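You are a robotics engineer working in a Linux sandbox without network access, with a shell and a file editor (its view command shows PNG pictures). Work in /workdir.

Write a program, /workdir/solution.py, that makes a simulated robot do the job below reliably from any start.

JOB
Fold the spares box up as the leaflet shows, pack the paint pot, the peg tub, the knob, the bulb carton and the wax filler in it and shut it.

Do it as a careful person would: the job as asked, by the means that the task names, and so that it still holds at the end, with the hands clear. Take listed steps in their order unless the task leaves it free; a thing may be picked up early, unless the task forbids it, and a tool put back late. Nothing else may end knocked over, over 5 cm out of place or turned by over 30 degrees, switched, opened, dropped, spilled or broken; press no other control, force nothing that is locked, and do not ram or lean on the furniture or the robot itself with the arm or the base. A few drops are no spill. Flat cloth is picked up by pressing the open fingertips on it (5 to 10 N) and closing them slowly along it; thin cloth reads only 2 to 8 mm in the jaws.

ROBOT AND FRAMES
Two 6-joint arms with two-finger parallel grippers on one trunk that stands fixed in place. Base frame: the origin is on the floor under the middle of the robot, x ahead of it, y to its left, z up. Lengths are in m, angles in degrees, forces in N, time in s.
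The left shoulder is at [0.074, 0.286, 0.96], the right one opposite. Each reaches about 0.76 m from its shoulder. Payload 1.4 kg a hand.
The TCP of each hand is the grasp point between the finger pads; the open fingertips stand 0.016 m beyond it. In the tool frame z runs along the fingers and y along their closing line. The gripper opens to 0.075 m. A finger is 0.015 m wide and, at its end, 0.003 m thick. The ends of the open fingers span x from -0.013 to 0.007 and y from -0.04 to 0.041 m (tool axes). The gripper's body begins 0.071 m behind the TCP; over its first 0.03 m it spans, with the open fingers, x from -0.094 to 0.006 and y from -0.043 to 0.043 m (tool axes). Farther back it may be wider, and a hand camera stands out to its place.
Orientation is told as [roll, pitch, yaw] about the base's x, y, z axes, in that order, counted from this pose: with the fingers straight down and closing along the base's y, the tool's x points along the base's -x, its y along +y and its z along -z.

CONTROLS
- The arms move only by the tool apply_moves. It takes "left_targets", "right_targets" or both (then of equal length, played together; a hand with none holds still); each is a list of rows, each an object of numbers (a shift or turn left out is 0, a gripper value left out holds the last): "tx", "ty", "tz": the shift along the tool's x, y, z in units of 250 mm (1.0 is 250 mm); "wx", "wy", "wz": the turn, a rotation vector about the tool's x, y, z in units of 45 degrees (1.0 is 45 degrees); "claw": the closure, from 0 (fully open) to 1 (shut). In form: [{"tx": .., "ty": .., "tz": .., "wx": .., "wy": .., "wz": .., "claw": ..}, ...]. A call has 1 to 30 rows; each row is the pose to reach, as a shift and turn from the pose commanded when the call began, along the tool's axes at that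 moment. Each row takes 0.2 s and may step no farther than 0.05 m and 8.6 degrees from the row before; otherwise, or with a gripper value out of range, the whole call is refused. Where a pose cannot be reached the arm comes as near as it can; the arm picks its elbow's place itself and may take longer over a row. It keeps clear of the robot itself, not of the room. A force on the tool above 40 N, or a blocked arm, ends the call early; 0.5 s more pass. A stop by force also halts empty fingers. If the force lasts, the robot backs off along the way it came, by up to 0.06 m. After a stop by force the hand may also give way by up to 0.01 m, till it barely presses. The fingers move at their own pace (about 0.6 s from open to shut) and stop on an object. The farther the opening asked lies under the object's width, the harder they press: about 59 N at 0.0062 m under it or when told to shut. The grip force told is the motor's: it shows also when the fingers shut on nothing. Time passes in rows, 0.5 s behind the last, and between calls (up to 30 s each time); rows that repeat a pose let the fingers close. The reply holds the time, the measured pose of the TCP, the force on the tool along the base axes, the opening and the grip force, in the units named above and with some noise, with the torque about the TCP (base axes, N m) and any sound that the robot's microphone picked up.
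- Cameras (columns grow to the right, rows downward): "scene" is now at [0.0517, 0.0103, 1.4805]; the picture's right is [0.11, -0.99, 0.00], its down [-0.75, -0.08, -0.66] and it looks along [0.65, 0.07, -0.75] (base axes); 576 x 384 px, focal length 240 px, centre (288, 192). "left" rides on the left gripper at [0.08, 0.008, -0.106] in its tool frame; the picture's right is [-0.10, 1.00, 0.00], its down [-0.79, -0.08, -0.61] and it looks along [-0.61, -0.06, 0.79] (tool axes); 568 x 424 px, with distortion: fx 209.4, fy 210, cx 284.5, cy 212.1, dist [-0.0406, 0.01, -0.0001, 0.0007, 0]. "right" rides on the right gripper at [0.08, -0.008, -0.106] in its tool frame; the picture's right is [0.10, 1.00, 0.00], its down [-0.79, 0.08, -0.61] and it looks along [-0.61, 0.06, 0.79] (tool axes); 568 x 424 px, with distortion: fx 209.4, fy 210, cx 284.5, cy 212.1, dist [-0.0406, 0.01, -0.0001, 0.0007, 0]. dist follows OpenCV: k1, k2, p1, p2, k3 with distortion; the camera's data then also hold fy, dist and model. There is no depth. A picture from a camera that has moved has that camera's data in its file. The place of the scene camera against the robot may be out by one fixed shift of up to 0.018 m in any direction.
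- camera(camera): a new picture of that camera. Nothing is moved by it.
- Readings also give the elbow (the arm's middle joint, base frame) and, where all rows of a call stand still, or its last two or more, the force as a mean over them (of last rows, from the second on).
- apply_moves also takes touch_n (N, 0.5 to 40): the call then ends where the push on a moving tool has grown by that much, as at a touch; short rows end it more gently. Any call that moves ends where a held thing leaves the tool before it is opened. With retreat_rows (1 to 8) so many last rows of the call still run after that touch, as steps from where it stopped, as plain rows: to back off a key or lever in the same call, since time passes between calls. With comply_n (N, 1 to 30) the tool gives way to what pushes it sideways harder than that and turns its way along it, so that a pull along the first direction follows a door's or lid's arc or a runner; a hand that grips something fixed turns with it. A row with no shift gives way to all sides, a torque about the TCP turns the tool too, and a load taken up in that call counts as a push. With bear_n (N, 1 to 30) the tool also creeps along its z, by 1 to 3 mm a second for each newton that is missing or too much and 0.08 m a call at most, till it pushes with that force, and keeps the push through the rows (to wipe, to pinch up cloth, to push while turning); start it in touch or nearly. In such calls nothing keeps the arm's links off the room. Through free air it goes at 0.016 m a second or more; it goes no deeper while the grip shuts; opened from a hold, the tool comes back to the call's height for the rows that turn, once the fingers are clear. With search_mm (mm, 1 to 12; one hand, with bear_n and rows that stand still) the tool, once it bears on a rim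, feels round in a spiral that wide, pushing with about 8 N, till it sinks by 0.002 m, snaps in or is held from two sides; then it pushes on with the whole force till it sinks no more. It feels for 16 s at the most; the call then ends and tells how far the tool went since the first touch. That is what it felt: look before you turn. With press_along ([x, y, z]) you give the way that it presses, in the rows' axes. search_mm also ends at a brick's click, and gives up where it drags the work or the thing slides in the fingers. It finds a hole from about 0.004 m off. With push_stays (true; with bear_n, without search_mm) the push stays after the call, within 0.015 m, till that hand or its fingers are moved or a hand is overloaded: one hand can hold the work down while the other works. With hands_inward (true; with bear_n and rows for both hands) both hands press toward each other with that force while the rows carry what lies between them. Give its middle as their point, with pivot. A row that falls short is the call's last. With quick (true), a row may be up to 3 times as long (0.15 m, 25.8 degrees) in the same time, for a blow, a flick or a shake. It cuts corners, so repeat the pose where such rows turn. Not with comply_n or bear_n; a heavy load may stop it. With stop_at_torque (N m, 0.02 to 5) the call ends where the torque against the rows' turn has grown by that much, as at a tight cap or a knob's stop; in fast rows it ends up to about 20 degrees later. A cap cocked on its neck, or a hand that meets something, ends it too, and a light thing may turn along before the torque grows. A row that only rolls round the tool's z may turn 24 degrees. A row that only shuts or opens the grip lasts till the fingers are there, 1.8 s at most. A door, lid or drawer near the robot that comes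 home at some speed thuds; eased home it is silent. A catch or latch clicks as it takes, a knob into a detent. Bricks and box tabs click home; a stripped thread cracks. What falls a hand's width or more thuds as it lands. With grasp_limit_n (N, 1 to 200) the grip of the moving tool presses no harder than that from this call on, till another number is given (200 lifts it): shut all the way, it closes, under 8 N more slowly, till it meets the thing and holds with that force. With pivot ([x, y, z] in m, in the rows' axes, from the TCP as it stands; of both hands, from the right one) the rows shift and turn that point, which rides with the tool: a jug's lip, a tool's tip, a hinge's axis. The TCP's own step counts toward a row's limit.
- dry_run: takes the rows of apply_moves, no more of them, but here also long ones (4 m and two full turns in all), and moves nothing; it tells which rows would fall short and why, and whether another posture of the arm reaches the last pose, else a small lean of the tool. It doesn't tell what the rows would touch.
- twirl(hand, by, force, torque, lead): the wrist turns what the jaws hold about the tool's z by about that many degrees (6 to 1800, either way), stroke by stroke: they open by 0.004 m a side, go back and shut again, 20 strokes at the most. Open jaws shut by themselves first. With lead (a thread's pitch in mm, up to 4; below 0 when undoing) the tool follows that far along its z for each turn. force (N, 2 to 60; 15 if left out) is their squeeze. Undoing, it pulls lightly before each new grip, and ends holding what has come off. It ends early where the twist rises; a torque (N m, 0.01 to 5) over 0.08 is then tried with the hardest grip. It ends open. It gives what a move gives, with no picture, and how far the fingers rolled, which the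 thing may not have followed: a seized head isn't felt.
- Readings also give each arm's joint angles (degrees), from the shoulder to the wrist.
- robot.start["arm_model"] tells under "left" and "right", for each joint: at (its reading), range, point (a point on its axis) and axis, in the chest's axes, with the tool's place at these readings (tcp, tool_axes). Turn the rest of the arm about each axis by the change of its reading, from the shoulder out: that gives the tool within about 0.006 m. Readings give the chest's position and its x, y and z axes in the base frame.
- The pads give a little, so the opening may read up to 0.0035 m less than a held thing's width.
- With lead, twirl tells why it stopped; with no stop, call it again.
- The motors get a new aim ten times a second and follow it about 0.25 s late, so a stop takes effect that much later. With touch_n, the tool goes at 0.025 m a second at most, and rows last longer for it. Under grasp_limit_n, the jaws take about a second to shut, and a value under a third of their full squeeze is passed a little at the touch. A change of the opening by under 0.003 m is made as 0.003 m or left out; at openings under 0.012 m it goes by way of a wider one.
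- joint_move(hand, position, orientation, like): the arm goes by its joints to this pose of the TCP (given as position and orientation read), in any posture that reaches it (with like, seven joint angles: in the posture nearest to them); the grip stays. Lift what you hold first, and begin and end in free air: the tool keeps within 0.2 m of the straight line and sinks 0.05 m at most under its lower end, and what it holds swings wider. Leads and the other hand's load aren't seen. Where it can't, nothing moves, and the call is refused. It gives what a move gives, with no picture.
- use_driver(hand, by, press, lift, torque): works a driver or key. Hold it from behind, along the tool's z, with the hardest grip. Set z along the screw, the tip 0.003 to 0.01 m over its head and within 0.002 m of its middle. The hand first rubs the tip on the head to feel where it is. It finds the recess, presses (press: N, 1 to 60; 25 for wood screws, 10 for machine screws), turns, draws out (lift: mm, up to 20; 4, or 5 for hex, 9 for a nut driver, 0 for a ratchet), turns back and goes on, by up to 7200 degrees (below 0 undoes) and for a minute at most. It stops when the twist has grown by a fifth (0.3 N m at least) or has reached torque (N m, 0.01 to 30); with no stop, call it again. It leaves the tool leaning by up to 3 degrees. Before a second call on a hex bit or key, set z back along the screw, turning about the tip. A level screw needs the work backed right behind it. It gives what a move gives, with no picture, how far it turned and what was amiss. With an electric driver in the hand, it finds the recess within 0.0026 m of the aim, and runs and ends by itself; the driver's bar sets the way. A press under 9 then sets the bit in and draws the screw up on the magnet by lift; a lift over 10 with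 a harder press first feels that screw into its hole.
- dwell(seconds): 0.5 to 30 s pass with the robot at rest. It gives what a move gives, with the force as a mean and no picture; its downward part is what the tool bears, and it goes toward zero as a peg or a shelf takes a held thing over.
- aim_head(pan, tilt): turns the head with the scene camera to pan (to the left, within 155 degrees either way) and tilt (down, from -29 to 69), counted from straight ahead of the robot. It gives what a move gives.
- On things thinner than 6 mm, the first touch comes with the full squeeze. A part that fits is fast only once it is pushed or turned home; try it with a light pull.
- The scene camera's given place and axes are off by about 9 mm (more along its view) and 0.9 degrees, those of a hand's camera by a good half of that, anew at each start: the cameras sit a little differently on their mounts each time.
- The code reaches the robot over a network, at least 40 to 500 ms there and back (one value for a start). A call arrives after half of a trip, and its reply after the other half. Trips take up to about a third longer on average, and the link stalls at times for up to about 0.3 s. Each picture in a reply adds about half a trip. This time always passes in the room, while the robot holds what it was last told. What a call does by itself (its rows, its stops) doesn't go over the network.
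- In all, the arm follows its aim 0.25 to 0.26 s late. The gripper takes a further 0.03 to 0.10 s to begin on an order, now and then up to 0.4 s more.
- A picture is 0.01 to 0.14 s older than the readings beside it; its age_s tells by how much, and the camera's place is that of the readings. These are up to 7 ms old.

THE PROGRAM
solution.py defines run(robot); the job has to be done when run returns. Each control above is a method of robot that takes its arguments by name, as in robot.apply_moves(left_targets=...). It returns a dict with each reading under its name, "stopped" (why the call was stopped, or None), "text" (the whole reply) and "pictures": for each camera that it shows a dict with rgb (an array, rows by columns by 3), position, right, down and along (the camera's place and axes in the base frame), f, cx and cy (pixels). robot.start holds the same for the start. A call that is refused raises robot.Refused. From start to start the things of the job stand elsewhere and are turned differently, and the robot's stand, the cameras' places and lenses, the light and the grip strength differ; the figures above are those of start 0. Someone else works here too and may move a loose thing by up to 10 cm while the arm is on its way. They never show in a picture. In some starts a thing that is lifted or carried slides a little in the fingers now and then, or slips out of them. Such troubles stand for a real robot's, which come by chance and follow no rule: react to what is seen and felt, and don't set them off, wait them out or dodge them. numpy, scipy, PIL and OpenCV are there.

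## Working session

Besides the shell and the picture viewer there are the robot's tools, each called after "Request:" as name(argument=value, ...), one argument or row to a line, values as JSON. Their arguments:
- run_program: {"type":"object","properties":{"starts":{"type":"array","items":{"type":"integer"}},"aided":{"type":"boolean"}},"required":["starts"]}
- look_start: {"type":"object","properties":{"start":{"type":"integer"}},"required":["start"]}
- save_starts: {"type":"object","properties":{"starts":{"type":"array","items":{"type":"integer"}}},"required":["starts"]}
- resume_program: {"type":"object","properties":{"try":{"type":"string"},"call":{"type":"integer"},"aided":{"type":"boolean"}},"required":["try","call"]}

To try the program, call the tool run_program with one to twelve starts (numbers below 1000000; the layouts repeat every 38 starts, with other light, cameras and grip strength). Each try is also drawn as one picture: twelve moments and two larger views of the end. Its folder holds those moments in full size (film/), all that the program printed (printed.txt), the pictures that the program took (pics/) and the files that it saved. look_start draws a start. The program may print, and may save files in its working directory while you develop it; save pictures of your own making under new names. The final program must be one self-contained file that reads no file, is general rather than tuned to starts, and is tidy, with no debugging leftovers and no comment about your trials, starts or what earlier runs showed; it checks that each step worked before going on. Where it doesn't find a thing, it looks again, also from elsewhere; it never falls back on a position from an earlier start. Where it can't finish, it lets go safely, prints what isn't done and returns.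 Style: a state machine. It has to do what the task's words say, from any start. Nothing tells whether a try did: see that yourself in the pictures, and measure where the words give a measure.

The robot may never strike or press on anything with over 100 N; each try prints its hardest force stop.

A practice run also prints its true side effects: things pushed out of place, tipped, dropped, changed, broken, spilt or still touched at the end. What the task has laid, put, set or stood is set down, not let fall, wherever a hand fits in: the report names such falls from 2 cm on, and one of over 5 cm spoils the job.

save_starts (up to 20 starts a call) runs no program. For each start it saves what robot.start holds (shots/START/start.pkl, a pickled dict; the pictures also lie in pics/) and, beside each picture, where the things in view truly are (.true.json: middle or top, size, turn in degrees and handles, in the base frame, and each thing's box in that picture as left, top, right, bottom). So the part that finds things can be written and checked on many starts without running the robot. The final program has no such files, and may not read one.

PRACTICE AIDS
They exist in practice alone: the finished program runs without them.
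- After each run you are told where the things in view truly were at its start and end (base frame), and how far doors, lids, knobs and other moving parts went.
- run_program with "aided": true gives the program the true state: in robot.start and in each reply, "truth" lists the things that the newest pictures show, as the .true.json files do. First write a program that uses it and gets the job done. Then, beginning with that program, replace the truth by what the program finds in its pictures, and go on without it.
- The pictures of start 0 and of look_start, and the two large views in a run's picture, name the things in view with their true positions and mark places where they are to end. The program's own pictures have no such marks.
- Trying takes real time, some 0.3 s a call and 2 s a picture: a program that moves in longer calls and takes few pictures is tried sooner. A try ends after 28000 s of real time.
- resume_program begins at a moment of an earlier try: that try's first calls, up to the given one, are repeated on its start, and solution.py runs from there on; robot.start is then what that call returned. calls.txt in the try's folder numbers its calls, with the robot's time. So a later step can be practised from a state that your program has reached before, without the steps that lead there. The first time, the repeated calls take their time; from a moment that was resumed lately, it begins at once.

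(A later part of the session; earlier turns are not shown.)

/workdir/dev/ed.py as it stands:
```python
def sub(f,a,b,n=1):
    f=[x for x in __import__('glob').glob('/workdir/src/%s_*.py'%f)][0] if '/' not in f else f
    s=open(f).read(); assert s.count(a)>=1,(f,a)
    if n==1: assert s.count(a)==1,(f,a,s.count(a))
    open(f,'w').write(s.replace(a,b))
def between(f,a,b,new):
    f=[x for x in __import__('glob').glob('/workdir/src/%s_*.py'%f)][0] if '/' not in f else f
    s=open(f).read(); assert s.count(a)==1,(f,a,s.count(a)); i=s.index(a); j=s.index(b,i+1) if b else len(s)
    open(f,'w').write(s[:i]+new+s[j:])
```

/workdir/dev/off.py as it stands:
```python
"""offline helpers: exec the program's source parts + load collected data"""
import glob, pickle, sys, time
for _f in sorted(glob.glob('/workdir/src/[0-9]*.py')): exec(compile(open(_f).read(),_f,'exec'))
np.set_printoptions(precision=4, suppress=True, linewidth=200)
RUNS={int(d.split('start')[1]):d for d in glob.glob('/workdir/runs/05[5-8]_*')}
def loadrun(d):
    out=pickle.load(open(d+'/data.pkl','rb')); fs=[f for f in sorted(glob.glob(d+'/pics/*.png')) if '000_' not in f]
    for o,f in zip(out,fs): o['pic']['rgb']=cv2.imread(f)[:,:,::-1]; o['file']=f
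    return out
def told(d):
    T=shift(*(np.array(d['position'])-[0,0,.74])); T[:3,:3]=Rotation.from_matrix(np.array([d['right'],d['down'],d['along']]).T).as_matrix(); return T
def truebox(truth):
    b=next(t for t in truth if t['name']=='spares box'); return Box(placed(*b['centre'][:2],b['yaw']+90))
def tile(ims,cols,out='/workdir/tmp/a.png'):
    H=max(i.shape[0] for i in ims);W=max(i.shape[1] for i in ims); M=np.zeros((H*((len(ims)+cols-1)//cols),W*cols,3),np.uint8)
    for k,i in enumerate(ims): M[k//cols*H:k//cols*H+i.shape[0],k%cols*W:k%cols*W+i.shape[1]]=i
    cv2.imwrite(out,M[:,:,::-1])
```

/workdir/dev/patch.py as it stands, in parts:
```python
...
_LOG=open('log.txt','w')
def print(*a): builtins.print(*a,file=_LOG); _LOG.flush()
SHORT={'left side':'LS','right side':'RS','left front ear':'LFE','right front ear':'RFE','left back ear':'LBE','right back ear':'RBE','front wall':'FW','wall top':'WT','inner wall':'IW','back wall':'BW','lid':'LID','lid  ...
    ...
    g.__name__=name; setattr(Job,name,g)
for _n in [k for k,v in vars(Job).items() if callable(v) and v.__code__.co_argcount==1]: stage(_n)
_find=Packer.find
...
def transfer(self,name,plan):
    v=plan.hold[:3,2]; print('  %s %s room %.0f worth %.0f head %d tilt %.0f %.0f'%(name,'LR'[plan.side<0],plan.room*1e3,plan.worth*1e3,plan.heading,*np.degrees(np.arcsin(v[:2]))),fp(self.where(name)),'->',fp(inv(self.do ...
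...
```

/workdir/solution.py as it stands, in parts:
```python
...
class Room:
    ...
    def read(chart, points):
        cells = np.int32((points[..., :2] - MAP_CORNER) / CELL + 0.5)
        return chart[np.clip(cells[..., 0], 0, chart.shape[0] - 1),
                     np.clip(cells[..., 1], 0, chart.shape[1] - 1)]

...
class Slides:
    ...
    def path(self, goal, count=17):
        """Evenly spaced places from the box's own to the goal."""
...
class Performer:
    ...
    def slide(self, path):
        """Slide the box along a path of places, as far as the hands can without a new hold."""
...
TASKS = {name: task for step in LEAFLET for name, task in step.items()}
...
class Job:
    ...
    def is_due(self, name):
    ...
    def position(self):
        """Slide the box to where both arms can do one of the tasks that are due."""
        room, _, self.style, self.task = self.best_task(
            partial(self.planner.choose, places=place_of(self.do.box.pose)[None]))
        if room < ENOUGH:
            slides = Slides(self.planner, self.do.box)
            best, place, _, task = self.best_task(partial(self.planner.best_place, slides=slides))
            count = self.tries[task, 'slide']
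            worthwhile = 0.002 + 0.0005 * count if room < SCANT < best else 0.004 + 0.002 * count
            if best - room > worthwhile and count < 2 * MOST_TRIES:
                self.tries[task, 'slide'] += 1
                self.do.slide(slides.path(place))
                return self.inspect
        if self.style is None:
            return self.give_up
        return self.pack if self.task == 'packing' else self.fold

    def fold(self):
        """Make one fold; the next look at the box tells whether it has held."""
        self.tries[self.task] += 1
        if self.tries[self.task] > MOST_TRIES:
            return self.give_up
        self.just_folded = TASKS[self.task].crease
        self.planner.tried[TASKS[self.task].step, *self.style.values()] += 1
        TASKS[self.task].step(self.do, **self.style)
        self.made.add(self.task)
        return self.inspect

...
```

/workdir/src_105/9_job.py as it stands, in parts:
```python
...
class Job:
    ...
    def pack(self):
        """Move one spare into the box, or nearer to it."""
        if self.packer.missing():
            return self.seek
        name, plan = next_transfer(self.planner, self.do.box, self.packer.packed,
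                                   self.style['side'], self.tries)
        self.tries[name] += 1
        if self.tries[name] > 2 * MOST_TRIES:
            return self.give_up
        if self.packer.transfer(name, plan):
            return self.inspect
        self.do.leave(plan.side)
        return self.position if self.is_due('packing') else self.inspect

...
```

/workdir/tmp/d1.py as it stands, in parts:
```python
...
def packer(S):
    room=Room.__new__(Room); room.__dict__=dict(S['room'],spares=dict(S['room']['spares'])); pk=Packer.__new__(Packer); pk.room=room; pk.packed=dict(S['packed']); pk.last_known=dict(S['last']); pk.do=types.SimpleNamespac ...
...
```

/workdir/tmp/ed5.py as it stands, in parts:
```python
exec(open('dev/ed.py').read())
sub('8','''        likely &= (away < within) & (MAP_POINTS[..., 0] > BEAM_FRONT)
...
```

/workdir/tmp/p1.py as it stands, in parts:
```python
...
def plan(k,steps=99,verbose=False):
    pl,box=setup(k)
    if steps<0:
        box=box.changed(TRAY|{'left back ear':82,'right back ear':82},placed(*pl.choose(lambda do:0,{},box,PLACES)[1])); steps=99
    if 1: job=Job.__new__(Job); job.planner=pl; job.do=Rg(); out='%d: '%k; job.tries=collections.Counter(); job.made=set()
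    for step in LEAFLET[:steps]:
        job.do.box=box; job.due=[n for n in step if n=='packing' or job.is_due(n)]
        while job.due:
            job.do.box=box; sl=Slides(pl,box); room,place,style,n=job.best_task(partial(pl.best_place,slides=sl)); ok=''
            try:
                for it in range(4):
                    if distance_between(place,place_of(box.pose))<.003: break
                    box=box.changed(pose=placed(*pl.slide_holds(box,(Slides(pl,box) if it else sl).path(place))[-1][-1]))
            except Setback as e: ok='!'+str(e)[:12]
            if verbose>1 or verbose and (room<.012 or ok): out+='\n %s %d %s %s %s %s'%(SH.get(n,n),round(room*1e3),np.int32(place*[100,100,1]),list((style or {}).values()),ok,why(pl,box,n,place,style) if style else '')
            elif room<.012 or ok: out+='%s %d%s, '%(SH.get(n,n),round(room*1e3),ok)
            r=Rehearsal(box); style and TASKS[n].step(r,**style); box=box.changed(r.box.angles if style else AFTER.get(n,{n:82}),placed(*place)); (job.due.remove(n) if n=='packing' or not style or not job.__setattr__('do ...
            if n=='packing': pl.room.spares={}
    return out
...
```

```bash
cd /workdir; dev/lg 105_start177 | cut -c1-190; cat tmp/p1.out
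```

```text
--- runs/105_start177
== pack #723 t=1529
  paint pot R room 20 worth 52 head -15 tilt 30 9 (0.653 -0.215 20.4) -> (0.048 0.055 45.0)
 look #734 (0.369 0.102 15.2) err -0 4 0.0  LW=87 LS=89 LFE=90 LBE=85(-5) BW=41 WT=79 IW=100 FW=90 
 inspect #746 (0.369 0.102 15.0) err -1 6 -0.3  RW=87 RS=89 RBE=85 TK=69 
== steps_left #746 t=1571
== pack #746 t=1571
  peg tub R room 20 worth 56 head -15 tilt 20 0 (0.613 -0.294 13.4) -> (-0.015 -0.016 105.0)
Setback: the jaws missed the peg tub.
== recover #753 t=1587
 inspect #764 (0.369 0.102 15.2) err -1 6 -0.3   
== steps_left #764 t=1610
== pack #764 t=1610
  peg tub R room 20 worth 53 head 15 tilt 30 0 (0.650 -0.216 -5.5) -> (-0.015 -0.016 105.0)
 look #775 (0.369 0.102 15.0) err -1 4 -0.2  RFE=90 
 inspect #788 (0.369 0.102 15.0) err -1 7 -0.3   
== steps_left #788 t=1655
  choose room 20 (0.457 0.012 -24) -1 25 20
 look #791 (0.369 0.102 15.2) err -8 3 -0.5  LBE=85(-8) BW=41(-6) 
 inspect #804 (0.463 0.011 -23.2) err 1 6 0.0   
== steps_left #804 t=1695
  choose room 20 (0.457 0.012 -24) -1 25 20
 look #807 (0.463 0.011 -23.0) err -8 7 0.1  LBE=86(-8) 
 inspect #820 (0.465 0.009 -23.4) err 1 6 0.1   
== steps_left #820 t=1736
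  choose room 20 (0.457 0.012 -24) -1 25 20
 look #823 (0.465 0.009 -23.3) err -8 8 0.0  LBE=85(-7) LID=-0(+6) 
 inspect #836 (0.466 0.009 -23.2) err 1 7 -0.1   
== steps_left #836 t=1776
  choose room 20 (0.457 0.012 -24) -1 25 20
 look #839 (0.466 0.009 -23.2) err -8 7 0.0  LBE=85(-7) LID=-0(+6) BW=41(-5) 
 inspect #852 (0.467 0.008 -23.5) err 1 8 0.1   
== steps_left #852 t=1817
  choose room 20 (0.457 0.012 -24) -1 25 20
== shutting #852 t=1817 (0.468 0.016 -23.4) -1 25 10
 look #856 (0.467 0.008 -23.5) err 0 6 -0.0  RW=87(+5) 
 look #860 (0.466 0.008 -23.7) err 1 8 0.3   
 look #887 (0.469 0.012 -22.5) err 0 6 0.3  RW=87(+10) LID=16(-5) TK=61(+6) 
 look #906 (0.473 0.025 -19.8) err 1 -0 0.3  RW=87(+10) RBE=90(-6) LID=61 BW=90 
  #920 apply_moves  left hand out of reach, approached as far as the arm can: row 2 (row 2: the arm would meet the other arm; short by 0.005 m and 0.0 degrees)
  #921 apply_moves  left hand out of reach, approached as far as the arm can: row 1 (row 1: the arm would meet the other arm; short by 0.006 m and 1.0 degrees)
  #922 apply_moves  left hand out of reach, approached as far as the arm can: row 1 (row 1: the arm would meet the other arm; short by 0.006 m and 1.0 degrees)
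  #923 apply_moves  left hand out of reach, approached as far as the arm can: row 1 (row 1: the arm would meet the other arm; short by 0.007 m and 1.0 degrees)
  #924 apply_moves  left hand out of reach, approached as far as the arm can: row 1 (row 1: the arm would meet the other arm; short by 0.007 m and 1.0 degrees)
  #925 apply_moves  left hand out of reach, approached as far as the arm can: row 1 (row 1: the arm would meet the other arm; short by 0.007 m and 1.0 degrees)
  #926 apply_moves  left hand out of reach, approached as far as the arm can: row 1 (row 1: the arm would meet the other arm; short by 0.007 m and 1.0 degrees)
  #927 apply_moves  left hand out of reach, approached as far as the arm can: row 1 (row 1: the arm would meet the other arm; short by 0.007 m and 1.0 degrees)
 inspect #939 (0.486 0.020 -21.3) err -1 3 -0.2  LID=87 TK=91 BW=87 
== steps_left #939 t=1960
== pressing #939 t=1960 (0.485 0.023 -21.5) 1 0 10
 look #942 (0.486 0.020 -21.3) err 0 5 0.1   
 inspect #958 (0.486 0.025 -21.2)  
== steps_left #958 t=2012
Done: the box is folded, packed and shut.
END #958 t=2012 cpu=51
```

```bash
cd /workdir; pkill -f p1.py; cat > tmp/ed7.py <<'EOF'
exec(open('dev/ed.py').read())
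sub('9','''            return self.give_up
        return self.pack

''','''            return self.give_up
        return self.position if self.is_due('packing') else self.inspect

''')
sub('9','''        self.just_folded = TASKS[self.task].crease
''','''        print(f'Step: {self.task}.')
        self.just_folded = TASKS[self.task].crease
''')
sub('9','''        if self.packer.transfer(name, plan):
''','''        print(f'Step: {name}.')
        if self.packer.transfer(name, plan):
''')
sub('9','''                self.do.slide(slides.path(place))
''','''                print(f'Sliding the box for: {task}.')
                self.do.slide(slides.path(place))
''')
sub('/workdir/dev/patch.py',"v.__code__.co_argcount==1]","v.__code__.co_argcount==1 and k!='steps_left']")
sub('/workdir/dev/patch.py',"def print(*a): builtins","def print(*a): str(a[0]).startswith(('Step:','Sliding the')) or builtins")
EOF
python3 tmp/ed7.py; dev/build final; awk 'length>100' solution.py | wc -l; python3 -m pyflakes solution.py 2>&1 | head; python3 -c "import solution"; time OMP_NUM_THREADS=1 timeout 400 python3 tmp/p1.py 5 20 30 33
```

```text
0
python3.13: No module named pyflakes
real	6m40.020s
user	0m0.493s
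sys	0m0.105s
```

```bash
cd /workdir; pkill -f p1.py; sed -i "s/job.made=set()$/job.made={'pressing'}/" tmp/p1.py; time OMP_NUM_THREADS=1 timeout 200 python3 tmp/p1.py 5 20 30 33
```

```text
fine: 5
20: RS 12, RBE 9, TK 10, RW 8, 
30: RS 2, LS 8, LS 8, RBE 3, RW 3, TK 2, BW 4, 
33: RS 8, RW 1, 
real	2m44.181s
user	4m35.984s
sys	0m25.379s
```

Request:
run_program(
  starts=[220,210,195,222,225,227,223,216,191,197,203,209],
  aided=false,
)

```text
start 220: the program ran to its end; ended at 3036 s after 1329 calls; force stops 0; side effects: none; picture: runs/106_start220/film.png
truly, at the start (base frame, m): spares box middle [0.341, 0.218, 0.741], turned -82.0 degrees; paint pot middle [0.474, -0.064, 0.77], turned 106.0 degrees; spares box inside top [0.343, 0.218, 0.743], turned -82.0 degrees; peg tub middle [0.472, 0.023, 0.765], turned 106.0 degrees; knob middle [0.558, -0.04, 0.766], turned 106.0 degrees; bulb carton middle [0.564, 0.048, 0.768], turned 114.0 degrees; wax filler middle [0.651, 0.008, 0.762], turned 101.0 degrees; spares box back wall middle [0.44, 0.231, 0.741], turned to -0.0 degrees (shut 90.0, open 0.0); spares box right side middle [0.359, 0.089, 0.741], turned to 0.0 degrees (shut 90.0, open 0.0); spares box front wall middle [0.241, 0.204, 0.741], turned to -0.0 degrees (shut 90.0, open 0.0); spares box right back ear middle [0.457, 0.103, 0.741], turned to 0.0 degrees (shut 90.0, open 0.0); spares box wall top middle [0.215, 0.2, 0.741], turned to -0.0 degrees (shut 90.0, open 0.0); spares box right front ear middle [0.257, 0.075, 0.741], turned to -0.0 degrees (shut 90.0, open 0.0); spares box left side middle [0.323, 0.347, 0.741], turned to 0.0 degrees (shut 90.0, open 0.0); spares box inner wall middle [0.189, 0.197,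 0.741], turned to 0.0 degrees (shut 90.0, open 0.0); spares box left back ear middle [0.422, 0.36, 0.741], turned to 0.0 degrees (shut 90.0, open 0.0)
truly, at the end (base frame, m): spares box inside top [0.487, 0.166, 0.743], turned -74.0 degrees; box leaflet middle [0.224, 0.645, 0.873], turned -55.0 degrees; spares box left side middle [0.457, 0.268, 0.765], turned to 89.7 degrees (shut 90.0, open 0.0); spares box left lid wing middle [0.462, 0.266, 0.767], turned to 87.8 degrees (shut 90.0, open 0.0); spares box wall top middle [0.415, 0.146, 0.789], turned to 81.2 degrees (shut 90.0, open 0.0)
truly, parts that move: spares box back wall turns from 90 (shut) to 0 (open) degrees: -0 at the start, -0.6 to 90.5 on the way, 87.5 at the end; spares box right side turns from 90 (shut) to 0 (open) degrees: 0 at the start, 0 to 134.9 on the way, 89.7 at the end; spares box front wall turns from 90 (shut) to 0 (open) degrees: -0 at the start, -0 to 91 on the way, 89.5 at the end; spares box right back ear turns from 90 (shut) to 0 (open) degrees: 0 at the start, -1 to 139.5 on the way, 85.4 at the end; spares box wall top turns from 90 (shut) to 0 (open) degrees: -0 at the start, -0 to 98.6 on the way, 81.2 at the end; spares box right front ear turns from 90 (shut) to 0 (open) degrees: -0 at the start, -1 to 139 on the way, 89.6 at the end; spares box left side turns from 90 (shut) to 0 (open) degrees: 0 at the start, 0 to 136.1 on the way, 89.7 at the end; spares box inner wall turns from 90 (shut) to 0 (open) degrees: 0 at the start, 0 to 108.9 on the way, 97.9 at the end
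Sliding the box for: right side.
Step: right side.
Sliding the box for: left side.
Step: left side.
Sliding the box for: left side.
Sliding the box for: left side.
Sliding the box for: left side.
Step: left side.
Sliding the box for: left front ear.
Step: left front ear.
Sliding the box for: left back ear.
Step: left back ear.
Sliding the box for: right front ear.
Step: right front ear.
Sliding the box for: right back ear.
Sliding the box for: right back ear.
Sliding the box for: right back ear.
Sliding the box for: right back ear.
Sliding the box for: right back ear.
Sliding the box for: right back ear.
Sliding the box for: right back ear.
Sliding the box for: right back ear.
Sliding the box for: right back ear.
Sliding the box for: right back ear.
Sliding the box for: right back ear.
Sliding the box for: right back ear.
Sliding the box for: right back ear.
Sliding the box for: right back ear.
Sliding the box for: right back ear.
Step: right back ear.
Sliding the box for: front wall.
Step: front wall.
Sliding the box for: inner wall.
Step: inner wall.
Sliding the box for: left lid wing.
Sliding the box for: left lid wing.
Step: left lid wing.
Sliding the box for: lid flap.
Step: lid flap.
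Sliding the box for: right lid wing.
Step: right lid wing.
Step: right lid wing further.
Sliding the box for: back wall.
Sliding the box for: back wall.
Step: back wall.
Step: peg tub.
Step: paint pot.
Sliding the box for: packing.
Step: bulb carton.
Step: knob.
Step: wax filler.
Setback: the jaws missed the wax filler.
Step: wax filler.
Step: wax filler.
Sliding the box for: shutting.
Step: shutting.
Sliding the box for: pressing.
Step: pressing.
Done: the box is folded, packed and shut.

start 210: the program ran to its end; ended at 2505 s after 1187 calls; force stops 0; side effects: none; picture: runs/106_start210/film.png
truly, at the start (base frame, m): spares box middle [0.278, 0.117, 0.741], turned -47.0 degrees; paint pot middle [0.479, -0.109, 0.77], turned 113.0 degrees; spares box inside top [0.28, 0.118, 0.743], turned -47.0 degrees; peg tub middle [0.466, -0.023, 0.765], turned 113.0 degrees; knob middle [0.559, -0.074, 0.766], turned 113.0 degrees; bulb carton middle [0.554, 0.013, 0.768], turned 121.0 degrees; wax filler middle [0.646, -0.015, 0.762], turned 108.0 degrees; spares box back wall middle [0.352, 0.185, 0.741], turned to -0.0 degrees (shut 90.0, open 0.0); spares box right front ear middle [0.292, -0.048, 0.741], turned to -0.0 degrees (shut 90.0, open 0.0); spares box lid middle [0.421, 0.25, 0.741], turned to -0.0 degrees (shut 90.0, open 0.0); spares box right back ear middle [0.44, 0.09, 0.741], turned to 0.0 degrees (shut 90.0, open 0.0); spares box right side middle [0.367, 0.022, 0.741], turned to 0.0 degrees (shut 90.0, open 0.0); spares box left back ear middle [0.263, 0.28, 0.741], turned to 0.0 degrees (shut 90.0, open 0.0); spares box right lid wing middle [0.505, 0.164, 0.741], turned to 0.0 degrees (shut 90.0, open 0.0);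 spares box left lid wing middle [0.342, 0.34, 0.741], turned to 0.0 degrees (shut 90.0, open 0.0); spares box left side middle [0.19, 0.212, 0.741], turned to 0.0 degrees (shut 90.0, open 0.0)
truly, at the end (base frame, m): spares box inside top [0.47, 0.13, 0.743], turned -60.0 degrees; box leaflet middle [0.238, 0.7, 0.873], turned -54.0 degrees; spares box left side middle [0.414, 0.221, 0.765], turned to 89.7 degrees (shut 90.0, open 0.0); spares box left lid wing middle [0.421, 0.22, 0.767], turned to 87.8 degrees (shut 90.0, open 0.0)
truly, parts that move: spares box back wall turns from 90 (shut) to 0 (open) degrees: -0 at the start, -0.4 to 90.5 on the way, 87.5 at the end; spares box right front ear turns from 90 (shut) to 0 (open) degrees: -0 at the start, -1.4 to 138.3 on the way, 89.6 at the end; spares box lid turns from 90 (shut) to 0 (open) degrees: -0 at the start, -2.8 to 95.2 on the way, 95.2 at the end; spares box right back ear turns from 90 (shut) to 0 (open) degrees: 0 at the start, -2.6 to 139 on the way, 89.4 at the end; spares box right side turns from 90 (shut) to 0 (open) degrees: 0 at the start, -0.1 to 135.2 on the way, 89.7 at the end; spares box left back ear turns from 90 (shut) to 0 (open) degrees: 0 at the start, -4 to 138.2 on the way, 90 at the end; spares box right lid wing turns from 90 (shut) to 0 (open) degrees: 0 at the start, 0 to 146.8 on the way, 87.8 at the end; spares box left lid wing turns from 90 (shut) to 0 (open) degrees: 0 at the start, 0 to 146.8 on the way, 87.8 at the end
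Sliding the box for: right side.
Sliding the box for: right side.
Step: right side.
Sliding the box for: left side.
Step: left side.
Sliding the box for: left side.
Step: left side.
Sliding the box for: left front ear.
Step: left front ear.
Sliding the box for: left back ear.
Step: left back ear.
Sliding the box for: right front ear.
Step: right front ear.
Sliding the box for: right back ear.
Sliding the box for: right back ear.
Sliding the box for: right back ear.
Sliding the box for: right back ear.
Sliding the box for: right back ear.
Step: right back ear.
Sliding the box for: front wall.
Sliding the box for: front wall.
Step: front wall.
Sliding the box for: inner wall.
Step: inner wall.
Step: left lid wing.
Sliding the box for: lid flap.
Step: lid flap.
Sliding the box for: right lid wing.
Step: right lid wing.
Sliding the box for: left lid wing further.
Step: left lid wing further.
Step: right lid wing further.
Sliding the box for: back wall.
Step: back wall.
Step: peg tub.
Step: bulb carton.
Setback: the jaws missed the bulb carton.
Step: bulb carton.
Step: paint pot.
Step: knob.
Step: wax filler.
Setback: the jaws missed the wax filler.
Step: wax filler.
Sliding the box for: shutting.
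Step: shutting.
Step: pressing.
Step: pressing.
Sliding the box for: pressing.
Step: shutting.
Done: the box is folded, packed and shut.

start 195: the program ran to its end; ended at 2919 s after 1323 calls; force stops 0; side effects: none; picture: runs/106_start195/film.png
truly, at the start (base frame, m): spares box middle [0.411, 0.16, 0.741], turned -59.0 degrees; paint pot middle [0.542, -0.094, 0.77], turned 60.0 degrees; spares box inside top [0.412, 0.161, 0.743], turned -59.0 degrees; peg tub middle [0.603, -0.033, 0.765], turned 60.0 degrees; knob middle [0.617, -0.138, 0.766], turned 60.0 degrees; bulb carton middle [0.684, -0.082, 0.768], turned 68.0 degrees; wax filler middle [0.716, -0.173, 0.762], turned 55.0 degrees; spares box front wall middle [0.325, 0.108, 0.741], turned to -0.0 degrees (shut 90.0, open 0.0); spares box wall top middle [0.302, 0.094, 0.741], turned to -0.0 degrees (shut 90.0, open 0.0); spares box inner wall middle [0.28, 0.08, 0.741], turned to 0.0 degrees (shut 90.0, open 0.0); spares box right front ear middle [0.391, -0.005, 0.741], turned to -0.0 degrees (shut 90.0, open 0.0); spares box left front ear middle [0.256, 0.218, 0.741], turned to -0.0 degrees (shut 90.0, open 0.0); spares box right side middle [0.478, 0.049, 0.741], turned to 0.0 degrees (shut 90.0, open 0.0); spares box left side middle [0.343, 0.271, 0.741], turned to 0.0 degrees (shut 90.0, open 0.0); spares box back wall middle [0.496, 0.212, 0.741], turned to -0.0 degrees (shut 90.0, open 0.0); spares box right back ear middle [0.563, 0.101, 0.741], turned to 0.0 degrees (shut 90.0, open 0.0)
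truly, at the end (base frame, m): spares box middle [0.416, 0.148, 0.741], turned -126.0 degrees; box leaflet middle [0.35, 0.608, 0.873], turned -56.0 degrees; spares box lid flap middle [0.365, 0.185, 0.806], turned to 88.7 degrees (shut 90.0, open 0.0); spares box wall top middle [0.357, 0.191, 0.788], turned to 94.9 degrees (shut 90.0, open 0.0); spares box front wall middle [0.354, 0.193, 0.765], turned to 89.4 degrees (shut 90.0, open 0.0); spares box left lid wing middle [0.48, 0.229, 0.79], turned to 87.7 degrees (shut 90.0, open 0.0); spares box left side middle [0.479, 0.234, 0.765], turned to 89.8 degrees (shut 90.0, open 0.0); spares box lid middle [0.425, 0.141, 0.807], turned to 79.4 degrees (shut 90.0, open 0.0)
truly, parts that move: spares box front wall turns from 90 (shut) to 0 (open) degrees: -0 at the start, -0 to 90.9 on the way, 89.4 at the end; spares box wall top turns from 90 (shut) to 0 (open) degrees: -0 at the start, -0 to 98.4 on the way, 94.9 at the end; spares box inner wall turns from 90 (shut) to 0 (open) degrees: 0 at the start, 0 to 109.1 on the way, 84.2 at the end; spares box right front ear turns from 90 (shut) to 0 (open) degrees: -0 at the start, -1.1 to 139.1 on the way, 89.9 at the end; spares box left front ear turns from 90 (shut) to 0 (open) degrees: -0 at the start, -1.6 to 138.2 on the way, 89.6 at the end; spares box right side turns from 90 (shut) to 0 (open) degrees: 0 at the start, 0 to 134.8 on the way, 89.8 at the end; spares box left side turns from 90 (shut) to 0 (open) degrees: 0 at the start, 0 to 135.6 on the way, 89.8 at the end; spares box back wall turns from 90 (shut) to 0 (open) degrees: -0 at the start, -0.7 to 90.5 on the way, 85.8 at the end
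Step: right side.
Step: left side.
Step: left side.
Step: left front ear.
Sliding the box for: left back ear.
Step: left back ear.
Sliding the box for: right front ear.
Step: right front ear.
Sliding the box for: right back ear.
Step: right back ear.
Step: front wall.
Sliding the box for: inner wall.
Step: inner wall.
Sliding the box for: left lid wing.
Step: left lid wing.
Sliding the box for: right lid wing.
Step: right lid wing.
Sliding the box for: lid flap.
Step: lid flap.
Step: left lid wing further.
Sliding the box for: right lid wing further.
Step: right lid wing further.
Sliding the box for: back wall.
Step: back wall.
Step: paint pot.
Sliding the box for: packing.
Step: peg tub.
Step: knob.
Step: bulb carton.
Step: bulb carton.
Step: wax filler.
Step: wax filler.
Sliding the box for: shutting.
Sliding the box for: shutting.
Step: shutting.
Setback: the box is not where it was.
Sliding the box for: shutting.
Step: shutting.
Step: shutting.
Step: shutting.
Step: shutting.
Step: pressing.
Step: pressing.
Step: pressing.
Step: pressing.
Step: pressing.
Step: pressing.
Step: pressing.
Step: pressing.
Step: pressing.
Not done: pressing

start 222: the program ran to its end; ended at 2215 s after 1106 calls; force stops 0; side effects: none; picture: runs/106_start222/film.png
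truly, at the start (base frame, m): spares box middle [0.307, 0.061, 0.741], turned -88.0 degrees; paint pot middle [0.519, -0.386, 0.77], turned 147.0 degrees; spares box inside top [0.308, 0.061, 0.743], turned -88.0 degrees; peg tub middle [0.461, -0.322, 0.765], turned 147.0 degrees; knob middle [0.567, -0.313, 0.766], turned 147.0 degrees; bulb carton middle [0.515, -0.243, 0.768], turned 155.0 degrees; wax filler middle [0.607, -0.216, 0.762], turned 142.0 degrees; spares box front wall middle [0.206, 0.056, 0.741], turned to -0.0 degrees (shut 90.0, open 0.0); spares box right side middle [0.312, -0.07, 0.741], turned to 0.0 degrees (shut 90.0, open 0.0); spares box wall top middle [0.18, 0.055, 0.741], turned to -0.0 degrees (shut 90.0, open 0.0); spares box right front ear middle [0.21, -0.074, 0.741], turned to -0.0 degrees (shut 90.0, open 0.0); spares box inner wall middle [0.153, 0.054, 0.741], turned to -0.0 degrees (shut 90.0, open 0.0); spares box back wall middle [0.407, 0.065, 0.741], turned to -0.0 degrees (shut 90.0, open 0.0); spares box right back ear middle [0.412, -0.065, 0.741], turned to 0.0 degrees (shut 90.0, open 0.0); spares box left side middle [0.301, 0.191, 0.741], turned to 0.0 degrees (shut 90.0, open 0.0); spares box left front ear middle [0.199, 0.186, 0.741], turned to -0.0 degrees (shut 90.0, open 0.0)
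truly, at the end (base frame, m): spares box inside top [0.48, -0.022, 0.743], turned -120.0 degrees
truly, parts that move: spares box front wall turns from 90 (shut) to 0 (open) degrees: -0 at the start, -0 to 90.9 on the way, 89.5 at the end; spares box right side turns from 90 (shut) to 0 (open) degrees: 0 at the start, -0.1 to 135.2 on the way, 89.7 at the end; spares box wall top turns from 90 (shut) to 0 (open) degrees: -0 at the start, -0 to 98.5 on the way, 81.1 at the end; spares box right front ear turns from 90 (shut) to 0 (open) degrees: -0 at the start, -1.3 to 138.4 on the way, 89.6 at the end; spares box inner wall turns from 90 (shut) to 0 (open) degrees: -0 at the start, -0 to 108.7 on the way, 97.9 at the end; spares box back wall turns from 90 (shut) to 0 (open) degrees: -0 at the start, -0 to 90.5 on the way, 87.5 at the end; spares box right back ear turns from 90 (shut) to 0 (open) degrees: 0 at the start, -1.5 to 138.7 on the way, 90 at the end; spares box left side turns from 90 (shut) to 0 (open) degrees: 0 at the start, -0.1 to 135.2 on the way, 89.7 at the end
Sliding the box for: left side.
Sliding the box for: left side.
Sliding the box for: left side.
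Sliding the box for: left side.
Sliding the box for: left side.
Step: right side.
Setback: the left hand has slipped off the card.
Step: right side.
Step: left side.
Step: left side.
Step: left side.
Step: left back ear.
Step: right front ear.
Sliding the box for: left front ear.
Step: left front ear.
Sliding the box for: right back ear.
Step: right back ear.
Step: front wall.
Sliding the box for: inner wall.
Step: inner wall.
Step: right lid wing.
Sliding the box for: lid flap.
Step: lid flap.
Sliding the box for: left lid wing.
Step: left lid wing.
Sliding the box for: left lid wing further.
Step: left lid wing further.
Sliding the box for: right lid wing further.
Step: right lid wing further.
Sliding the box for: back wall.
Step: back wall.
Step: bulb carton.
Step: peg tub.
Step: wax filler.
Step: knob.
Step: paint pot.
Setback: the jaws missed the paint pot.
Step: paint pot.
Sliding the box for: shutting.
Step: shutting.
Step: pressing.
Done: the box is folded, packed and shut.

start 225: the program ran to its end; ended at 2101 s after 894 calls; force stops 0; side effects: none; picture: runs/106_start225/film.png
truly, at the start (base frame, m): spares box middle [0.418, -0.012, 0.741], turned -107.0 degrees; paint pot middle [0.582, -0.357, 0.77], turned -129.0 degrees; spares box inside top [0.42, -0.012, 0.743], turned -107.0 degrees; peg tub middle [0.511, -0.408, 0.765], turned -129.0 degrees; knob middle [0.515, -0.301, 0.766], turned -129.0 degrees; bulb carton middle [0.439, -0.346, 0.768], turned -121.0 degrees; wax filler middle [0.422, -0.251, 0.762], turned -134.0 degrees; spares box wall top middle [0.296, 0.025, 0.741], turned to -0.0 degrees (shut 90.0, open 0.0); spares box inner wall middle [0.271, 0.033, 0.741], turned to 0.0 degrees (shut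 90.0, open 0.0); spares box front wall middle [0.322, 0.017, 0.741], turned to -0.0 degrees (shut 90.0, open 0.0); spares box right front ear middle [0.282, -0.106, 0.741], turned to -0.0 degrees (shut 90.0, open 0.0); spares box left front ear middle [0.358, 0.143, 0.741], turned to -0.0 degrees (shut 90.0, open 0.0); spares box right side middle [0.38, -0.136, 0.741], turned to 0.0 degrees (shut 90.0, open 0.0); spares box left side middle [0.456, 0.113, 0.741], turned to 0.0 degrees (shut 90.0, open 0.0); spares box back wall middle [0.514, -0.041, 0.741], turned to -0.0 degrees (shut 90.0, open 0.0); spares box right back ear middle [0.476, -0.165, 0.741], turned to 0.0 degrees (shut 90.0, open 0.0)
truly, at the end (base frame, m): spares board middle [0.484, -0.331, 0.746], turned -129.0 degrees
truly, parts that move: spares box wall top turns from 90 (shut) to 0 (open) degrees: -0 at the start, -0 to 98.7 on the way, 81 at the end; spares box inner wall turns from 90 (shut) to 0 (open) degrees: 0 at the start, 0 to 110.9 on the way, 98 at the end; spares box front wall turns from 90 (shut) to 0 (open) degrees: -0 at the start, -0 to 91 on the way, 89.5 at the end; spares box right front ear turns from 90 (shut) to 0 (open) degrees: -0 at the start, -1.4 to 138.5 on the way, 89.8 at the end; spares box left front ear turns from 90 (shut) to 0 (open) degrees: -0 at the start, -2.6 to 138.1 on the way, 89.6 at the end; spares box right side turns from 90 (shut) to 0 (open) degrees: 0 at the start, 0 to 135.3 on the way, 89.6 at the end; spares box left side turns from 90 (shut) to 0 (open) degrees: 0 at the start, -0.2 to 136.3 on the way, 89.6 at the end; spares box back wall turns from 90 (shut) to 0 (open) degrees: -0 at the start, -0 to 90.5 on the way, 87.4 at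 the end
Step: right side.
Setback: the left hand has slipped off the card.
Step: right side.
Step: left side.
Step: left side.
Step: right front ear.
Step: right back ear.
Sliding the box for: left front ear.
Step: left front ear.
Sliding the box for: left back ear.
Step: left back ear.
Step: front wall.
Sliding the box for: inner wall.
Step: inner wall.
Step: right lid wing.
Sliding the box for: lid flap.
Step: lid flap.
Sliding the box for: left lid wing.
Step: left lid wing.
Sliding the box for: left lid wing further.
Step: left lid wing further.
Sliding the box for: right lid wing further.
Step: right lid wing further.
Sliding the box for: back wall.
Step: back wall.
Step: wax filler.
Step: bulb carton.
Step: knob.
Step: peg tub.
Step: paint pot.
Sliding the box for: shutting.
Step: shutting.
Step: pressing.
Done: the box is folded, packed and shut.

start 227: the program ran to its end; ended at 2054 s after 881 calls; force stops 0; side effects: none; picture: runs/106_start227/film.png
truly, at the start (base frame, m): spares box middle [0.372, 0.035, 0.741], turned -100.0 degrees; paint pot middle [0.476, -0.303, 0.77], turned -127.0 degrees; spares box inside top [0.374, 0.035, 0.743], turned -100.0 degrees; peg tub middle [0.408, -0.357, 0.765], turned -127.0 degrees; knob middle [0.406, -0.251, 0.766], turned -127.0 degrees; bulb carton middle [0.333, -0.299, 0.768], turned -119.0 degrees; wax filler middle [0.311, -0.206, 0.762], turned -132.0 degrees; spares board middle [0.377, -0.282, 0.746], turned -127.0 degrees; spares box front wall middle [0.273, 0.052, 0.741], turned to -0.0 degrees (shut 90.0, open 0.0); spares box wall top middle [0.247, 0.057, 0.741], turned to -0.0 degrees (shut 90.0, open 0.0); spares box inner wall middle [0.221, 0.061, 0.741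], turned to 0.0 degrees (shut 90.0, open 0.0); spares box right front ear middle [0.249, -0.076, 0.741], turned to -0.0 degrees (shut 90.0, open 0.0); spares box right side middle [0.35, -0.093, 0.741], turned to 0.0 degrees (shut 90.0, open 0.0); spares box left front ear middle [0.293, 0.181, 0.741], turned to -0.0 degrees (shut 90.0, open 0.0); spares box left side middle [0.394, 0.163, 0.741], turned to 0.0 degrees (shut 90.0, open 0.0); spares box back wall middle [0.471, 0.018, 0.741], turned to -0.0 degrees (shut 90.0, open 0.0)
truly, at the end (base frame, m): spares board middle [0.377, -0.282, 0.746], turned -127.0 degrees; box leaflet middle [0.662, 0.425, 0.873], turned -73.0 degrees
truly, parts that move: spares box front wall turns from 90 (shut) to 0 (open) degrees: -0 at the start, -0 to 90.9 on the way, 89.4 at the end; spares box wall top turns from 90 (shut) to 0 (open) degrees: -0 at the start, -0 to 98.4 on the way, 82.4 at the end; spares box inner wall turns from 90 (shut) to 0 (open) degrees: 0 at the start, 0 to 108.7 on the way, 96.8 at the end; spares box right front ear turns from 90 (shut) to 0 (open) degrees: -0 at the start, -1.6 to 138 on the way, 89.6 at the end; spares box right side turns from 90 (shut) to 0 (open) degrees: 0 at the start, -0.2 to 135.5 on the way, 89.6 at the end; spares box left front ear turns from 90 (shut) to 0 (open) degrees: -0 at the start, -1.4 to 138.9 on the way, 89.6 at the end; spares box left side turns from 90 (shut) to 0 (open) degrees: 0 at the start, -0.1 to 135.4 on the way, 89.8 at the end; spares box back wall turns from 90 (shut) to 0 (open) degrees: -0 at the start, -0.2 to 90.5 on the way, 87.4 at the end
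Sliding the box for: left side.
Step: left side.
Step: right side.
Step: right side.
Step: left front ear.
Step: right front ear.
Step: left back ear.
Step: right back ear.
Step: front wall.
Sliding the box for: inner wall.
Step: inner wall.
Step: right lid wing.
Sliding the box for: lid flap.
Step: lid flap.
Sliding the box for: left lid wing.
Step: left lid wing.
Sliding the box for: left lid wing further.
Step: left lid wing further.
Sliding the box for: right lid wing further.
Step: right lid wing further.
Sliding the box for: back wall.
Step: back wall.
Step: wax filler.
Step: knob.
Step: bulb carton.
Step: paint pot.
Step: peg tub.
Sliding the box for: shutting.
Step: shutting.
Step: pressing.
Done: the box is folded, packed and shut.

start 223: the program ran to its end; ended at 2963 s after 1132 calls; force stops 0; side effects: none; picture: runs/106_start223/film.png
truly, at the start (base frame, m): spares box middle [0.365, 0.234, 0.741], turned -66.0 degrees; paint pot middle [0.462, -0.062, 0.77], turned 73.0 degrees; spares box inside top [0.367, 0.235, 0.743], turned -66.0 degrees; peg tub middle [0.507, 0.013, 0.765], turned 73.0 degrees; knob middle [0.546, -0.086, 0.766], turned 73.0 degrees; bulb carton middle [0.598, -0.016, 0.768], turned 81.0 degrees; wax filler middle [0.65, -0.096, 0.762], turned 68.0 degrees; spares box front wall middle [0.274, 0.193, 0.741], turned to -0.0 degrees (shut 90.0, open 0.0); spares box wall top middle [0.25, 0.181, 0.741], turned to -0.0 degrees (shut 90.0, open 0.0); spares box inner wall middle [0.226, 0.171, 0.741], turned to 0.0 degrees (shut 90.0, open 0.0); spares box right front ear middle [0.326, 0.073, 0.741], turned to -0.0 degrees (shut 90.0, open 0.0); spares box right side middle [0.419, 0.116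, 0.741], turned to 0.0 degrees (shut 90.0, open 0.0); spares box left front ear middle [0.218, 0.31, 0.741], turned to -0.0 degrees (shut 90.0, open 0.0); spares box left side middle [0.311, 0.353, 0.741], turned to 0.0 degrees (shut 90.0, open 0.0); spares box back wall middle [0.457, 0.276, 0.741], turned to -0.0 degrees (shut 90.0, open 0.0); spares box right back ear middle [0.51, 0.157, 0.741], turned to 0.0 degrees (shut 90.0, open 0.0)
truly, at the end (base frame, m): spares box inside top [0.477, 0.195, 0.743], turned -68.0 degrees; box leaflet middle [0.227, 0.658, 0.873], turned -41.0 degrees; spares box left side middle [0.436, 0.294, 0.765], turned to 89.7 degrees (shut 90.0, open 0.0); spares box left lid wing middle [0.442, 0.292, 0.767], turned to 87.8 degrees (shut 90.0, open 0.0); spares box wall top middle [0.408, 0.167, 0.789], turned to 81.4 degrees (shut 90.0, open 0.0); spares box lid middle [0.482, 0.197, 0.785], turned to 95.1 degrees (shut 90.0, open 0.0); spares box inner wall middle [0.411, 0.169, 0.766], turned to 97.7 degrees (shut 90.0, open 0.0); spares box front wall middle [0.405, 0.166, 0.765], turned to 89.5 degrees (shut 90.0, open 0.0); spares box lid flap middle [0.415, 0.171, 0.763], turned to 84.5 degrees (shut 90.0, open 0.0)
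truly, parts that move: spares box front wall turns from 90 (shut) to 0 (open) degrees: -0 at the start, -0 to 91.2 on the way, 89.5 at the end; spares box wall top turns from 90 (shut) to 0 (open) degrees: -0 at the start, -0 to 97.5 on the way, 81.4 at the end; spares box inner wall turns from 90 (shut) to 0 (open) degrees: 0 at the start, 0 to 109.8 on the way, 97.7 at the end; spares box right front ear turns from 90 (shut) to 0 (open) degrees: -0 at the start, -1.3 to 136.8 on the way, 89.6 at the end; spares box right side turns from 90 (shut) to 0 (open) degrees: 0 at the start, 0 to 135.2 on the way, 89.7 at the end; spares box left front ear turns from 90 (shut) to 0 (open) degrees: -0 at the start, -2.3 to 138.8 on the way, 89.6 at the end; spares box left side turns from 90 (shut) to 0 (open) degrees: 0 at the start, 0 to 136.1 on the way, 89.7 at the end; spares box back wall turns from 90 (shut) to 0 (open) degrees: -0 at the start, -0.5 to 90.5 on the way, 87.5 at the end
Sliding the box for: right side.
Step: right side.
Sliding the box for: left side.
Step: left side.
Sliding the box for: left side.
Step: left side.
Step: right front ear.
Sliding the box for: left front ear.
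Step: left front ear.
Sliding the box for: left back ear.
Step: left back ear.
Sliding the box for: right back ear.
Step: right back ear.
Sliding the box for: front wall.
Step: front wall.
Sliding the box for: inner wall.
Step: inner wall.
Sliding the box for: left lid wing.
Step: left lid wing.
Sliding the box for: lid flap.
Step: lid flap.
Sliding the box for: right lid wing.
Step: right lid wing.
Sliding the box for: right lid wing further.
Step: right lid wing further.
Sliding the box for: back wall.
Step: back wall.
Step: peg tub.
Step: paint pot.
Step: knob.
Step: bulb carton.
Step: wax filler.
Step: wax filler.
Sliding the box for: shutting.
Step: shutting.
Step: pressing.
Step: pressing.
Step: pressing.
Step: pressing.
Step: pressing.
Step: pressing.
Step: pressing.
Step: pressing.
Step: pressing.
Not done: pressing

start 216: the program ran to its end; ended at 2329 s after 1047 calls; force stops 0; side effects: none; picture: runs/106_start216/film.png
truly, at the start (base frame, m): spares box middle [0.403, 0.176, 0.741], turned -61.0 degrees; paint pot middle [0.534, -0.106, 0.77], turned 70.0 degrees; spares box inside top [0.405, 0.176, 0.743], turned -61.0 degrees; peg tub middle [0.584, -0.034, 0.765], turned 70.0 degrees; knob middle [0.616, -0.136, 0.766], turned 70.0 degrees; bulb carton middle [0.672, -0.069, 0.768], turned 78.0 degrees; wax filler middle [0.719, -0.152, 0.762], turned 65.0 degrees; spares box front wall middle [0.316, 0.127, 0.741], turned to -0.0 degrees (shut 90.0, open 0.0); spares box wall top middle [0.292, 0.113, 0.741], turned to -0.0 degrees (shut 90.0, open 0.0); spares box inner wall middle [0.269, 0.1, 0.741], turned to 0.0 degrees (shut 90.0, open 0.0); spares box right front ear middle [0.378, 0.012, 0.741], turned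 to -0.0 degrees (shut 90.0, open 0.0); spares box left front ear middle [0.25, 0.239, 0.741], turned to -0.0 degrees (shut 90.0, open 0.0); spares box right side middle [0.467, 0.062, 0.741], turned to 0.0 degrees (shut 90.0, open 0.0); spares box left side middle [0.34, 0.289, 0.741], turned to 0.0 degrees (shut 90.0, open 0.0); spares box back wall middle [0.491, 0.225, 0.741], turned to -0.0 degrees (shut 90.0, open 0.0); spares box right back ear middle [0.554, 0.111, 0.741], turned to 0.0 degrees (shut 90.0, open 0.0)
truly, at the end (base frame, m): box leaflet middle [0.312, 0.598, 0.873], turned -46.0 degrees; spares box left side middle [0.423, 0.221, 0.765], turned to 89.7 degrees (shut 90.0, open 0.0); spares box left lid wing middle [0.428, 0.217, 0.769], turned to 87.7 degrees (shut 90.0, open 0.0); spares box wall top middle [0.36, 0.108, 0.789], turned to 82.0 degrees (shut 90.0, open 0.0)
truly, parts that move: spares box front wall turns from 90 (shut) to 0 (open) degrees: -0 at the start, -0 to 91 on the way, 89.4 at the end; spares box wall top turns from 90 (shut) to 0 (open) degrees: -0 at the start, -0 to 98.6 on the way, 82 at the end; spares box inner wall turns from 90 (shut) to 0 (open) degrees: 0 at the start, 0 to 109.9 on the way, 97 at the end; spares box right front ear turns from 90 (shut) to 0 (open) degrees: -0 at the start, -1.4 to 138.4 on the way, 89.6 at the end; spares box left front ear turns from 90 (shut) to 0 (open) degrees: -0 at the start, -1.7 to 138.5 on the way, 89.6 at the end; spares box right side turns from 90 (shut) to 0 (open) degrees: 0 at the start, 0 to 135.2 on the way, 89.6 at the end; spares box left side turns from 90 (shut) to 0 (open) degrees: 0 at the start, 0 to 135.6 on the way, 89.7 at the end; spares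 box back wall turns from 90 (shut) to 0 (open) degrees: -0 at the start, -1.1 to 90.5 on the way, 87.4 at the end
Step: right side.
Sliding the box for: left side.
Step: left side.
Step: left side.
Sliding the box for: left side.
Step: left side.
Sliding the box for: left front ear.
Step: left front ear.
Sliding the box for: left back ear.
Step: left back ear.
Sliding the box for: right front ear.
Step: right front ear.
Sliding the box for: right back ear.
Step: right back ear.
Sliding the box for: front wall.
Step: front wall.
Step: inner wall.
Sliding the box for: left lid wing.
Step: left lid wing.
Sliding the box for: right lid wing.
Step: right lid wing.
Sliding the box for: lid flap.
Step: lid flap.
Step: left lid wing further.
Sliding the box for: right lid wing further.
Step: right lid wing further.
Sliding the box for: back wall.
Step: back wall.
Step: peg tub.
Step: paint pot.
Step: knob.
Step: bulb carton.
Setback: the right arm was stopped: stopped in row 1 (right hand): the held thing left the tool; the commanded pose is now the measured one.
Step: bulb carton.
Step: bulb carton.
Step: wax filler.
Sliding the box for: shutting.
Sliding the box for: shutting.
Sliding the box for: shutting.
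Sliding the box for: shutting.
Step: shutting.
Step: pressing.
Done: the box is folded, packed and shut.

start 191: the program ran to its end; ended at 1975 s after 954 calls; force stops 0; side effects: none; picture: runs/106_start191/film.png
truly, at the start (base frame, m): spares box middle [0.437, 0.2, 0.741], turned -83.0 degrees; paint pot middle [0.531, -0.011, 0.77], turned -34.0 degrees; spares box inside top [0.439, 0.2, 0.743], turned -83.0 degrees; peg tub middle [0.588, -0.076, 0.765], turned -34.0 degrees; knob middle [0.482, -0.083, 0.766], turned -34.0 degrees; bulb carton middle [0.533, -0.154, 0.768], turned -26.0 degrees; wax filler middle [0.441, -0.18, 0.762], turned -39.0 degrees; spares box inner wall middle [0.285, 0.181, 0.741], turned to 0.0 degrees (shut 90.0, open 0.0); spares box wall top middle [0.311, 0.184, 0.741], turned to -0.0 degrees (shut 90.0, open 0.0); spares box front wall middle [0.338, 0.187, 0.741], turned to -0.0 degrees (shut 90.0, open 0.0); spares box right front ear middle [0.352, 0.058, 0.741], turned to -0.0 degrees (shut 90.0, open 0.0); spares box left front ear middle [0.319, 0.316, 0.741], turned to -0.0 degrees (shut 90.0, open 0.0); spares box right side middle [0.454, 0.071, 0.741], turned to 0.0 degrees (shut 90.0, open 0.0); spares box left side middle [0.421, 0.329, 0.741], turned to 0.0 degrees (shut 90.0, open 0.0); spares box back wall middle [0.537, 0.213, 0.741], turned to -0.0 degrees (shut 90.0, open 0.0); spares box right back ear middle [0.553, 0.084, 0.741], turned to 0.0 degrees (shut 90.0, open 0.0)
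truly, at the end (base frame, m): spares box left lid wing middle [0.389, 0.177, 0.768], turned to 87.7 degrees (shut 90.0, open 0.0); spares box left side middle [0.382, 0.177, 0.765], turned to 89.5 degrees (shut 90.0, open 0.0); spares box left back ear middle [0.456, 0.205, 0.765], turned to 89.4 degrees (shut 90.0, open 0.0)
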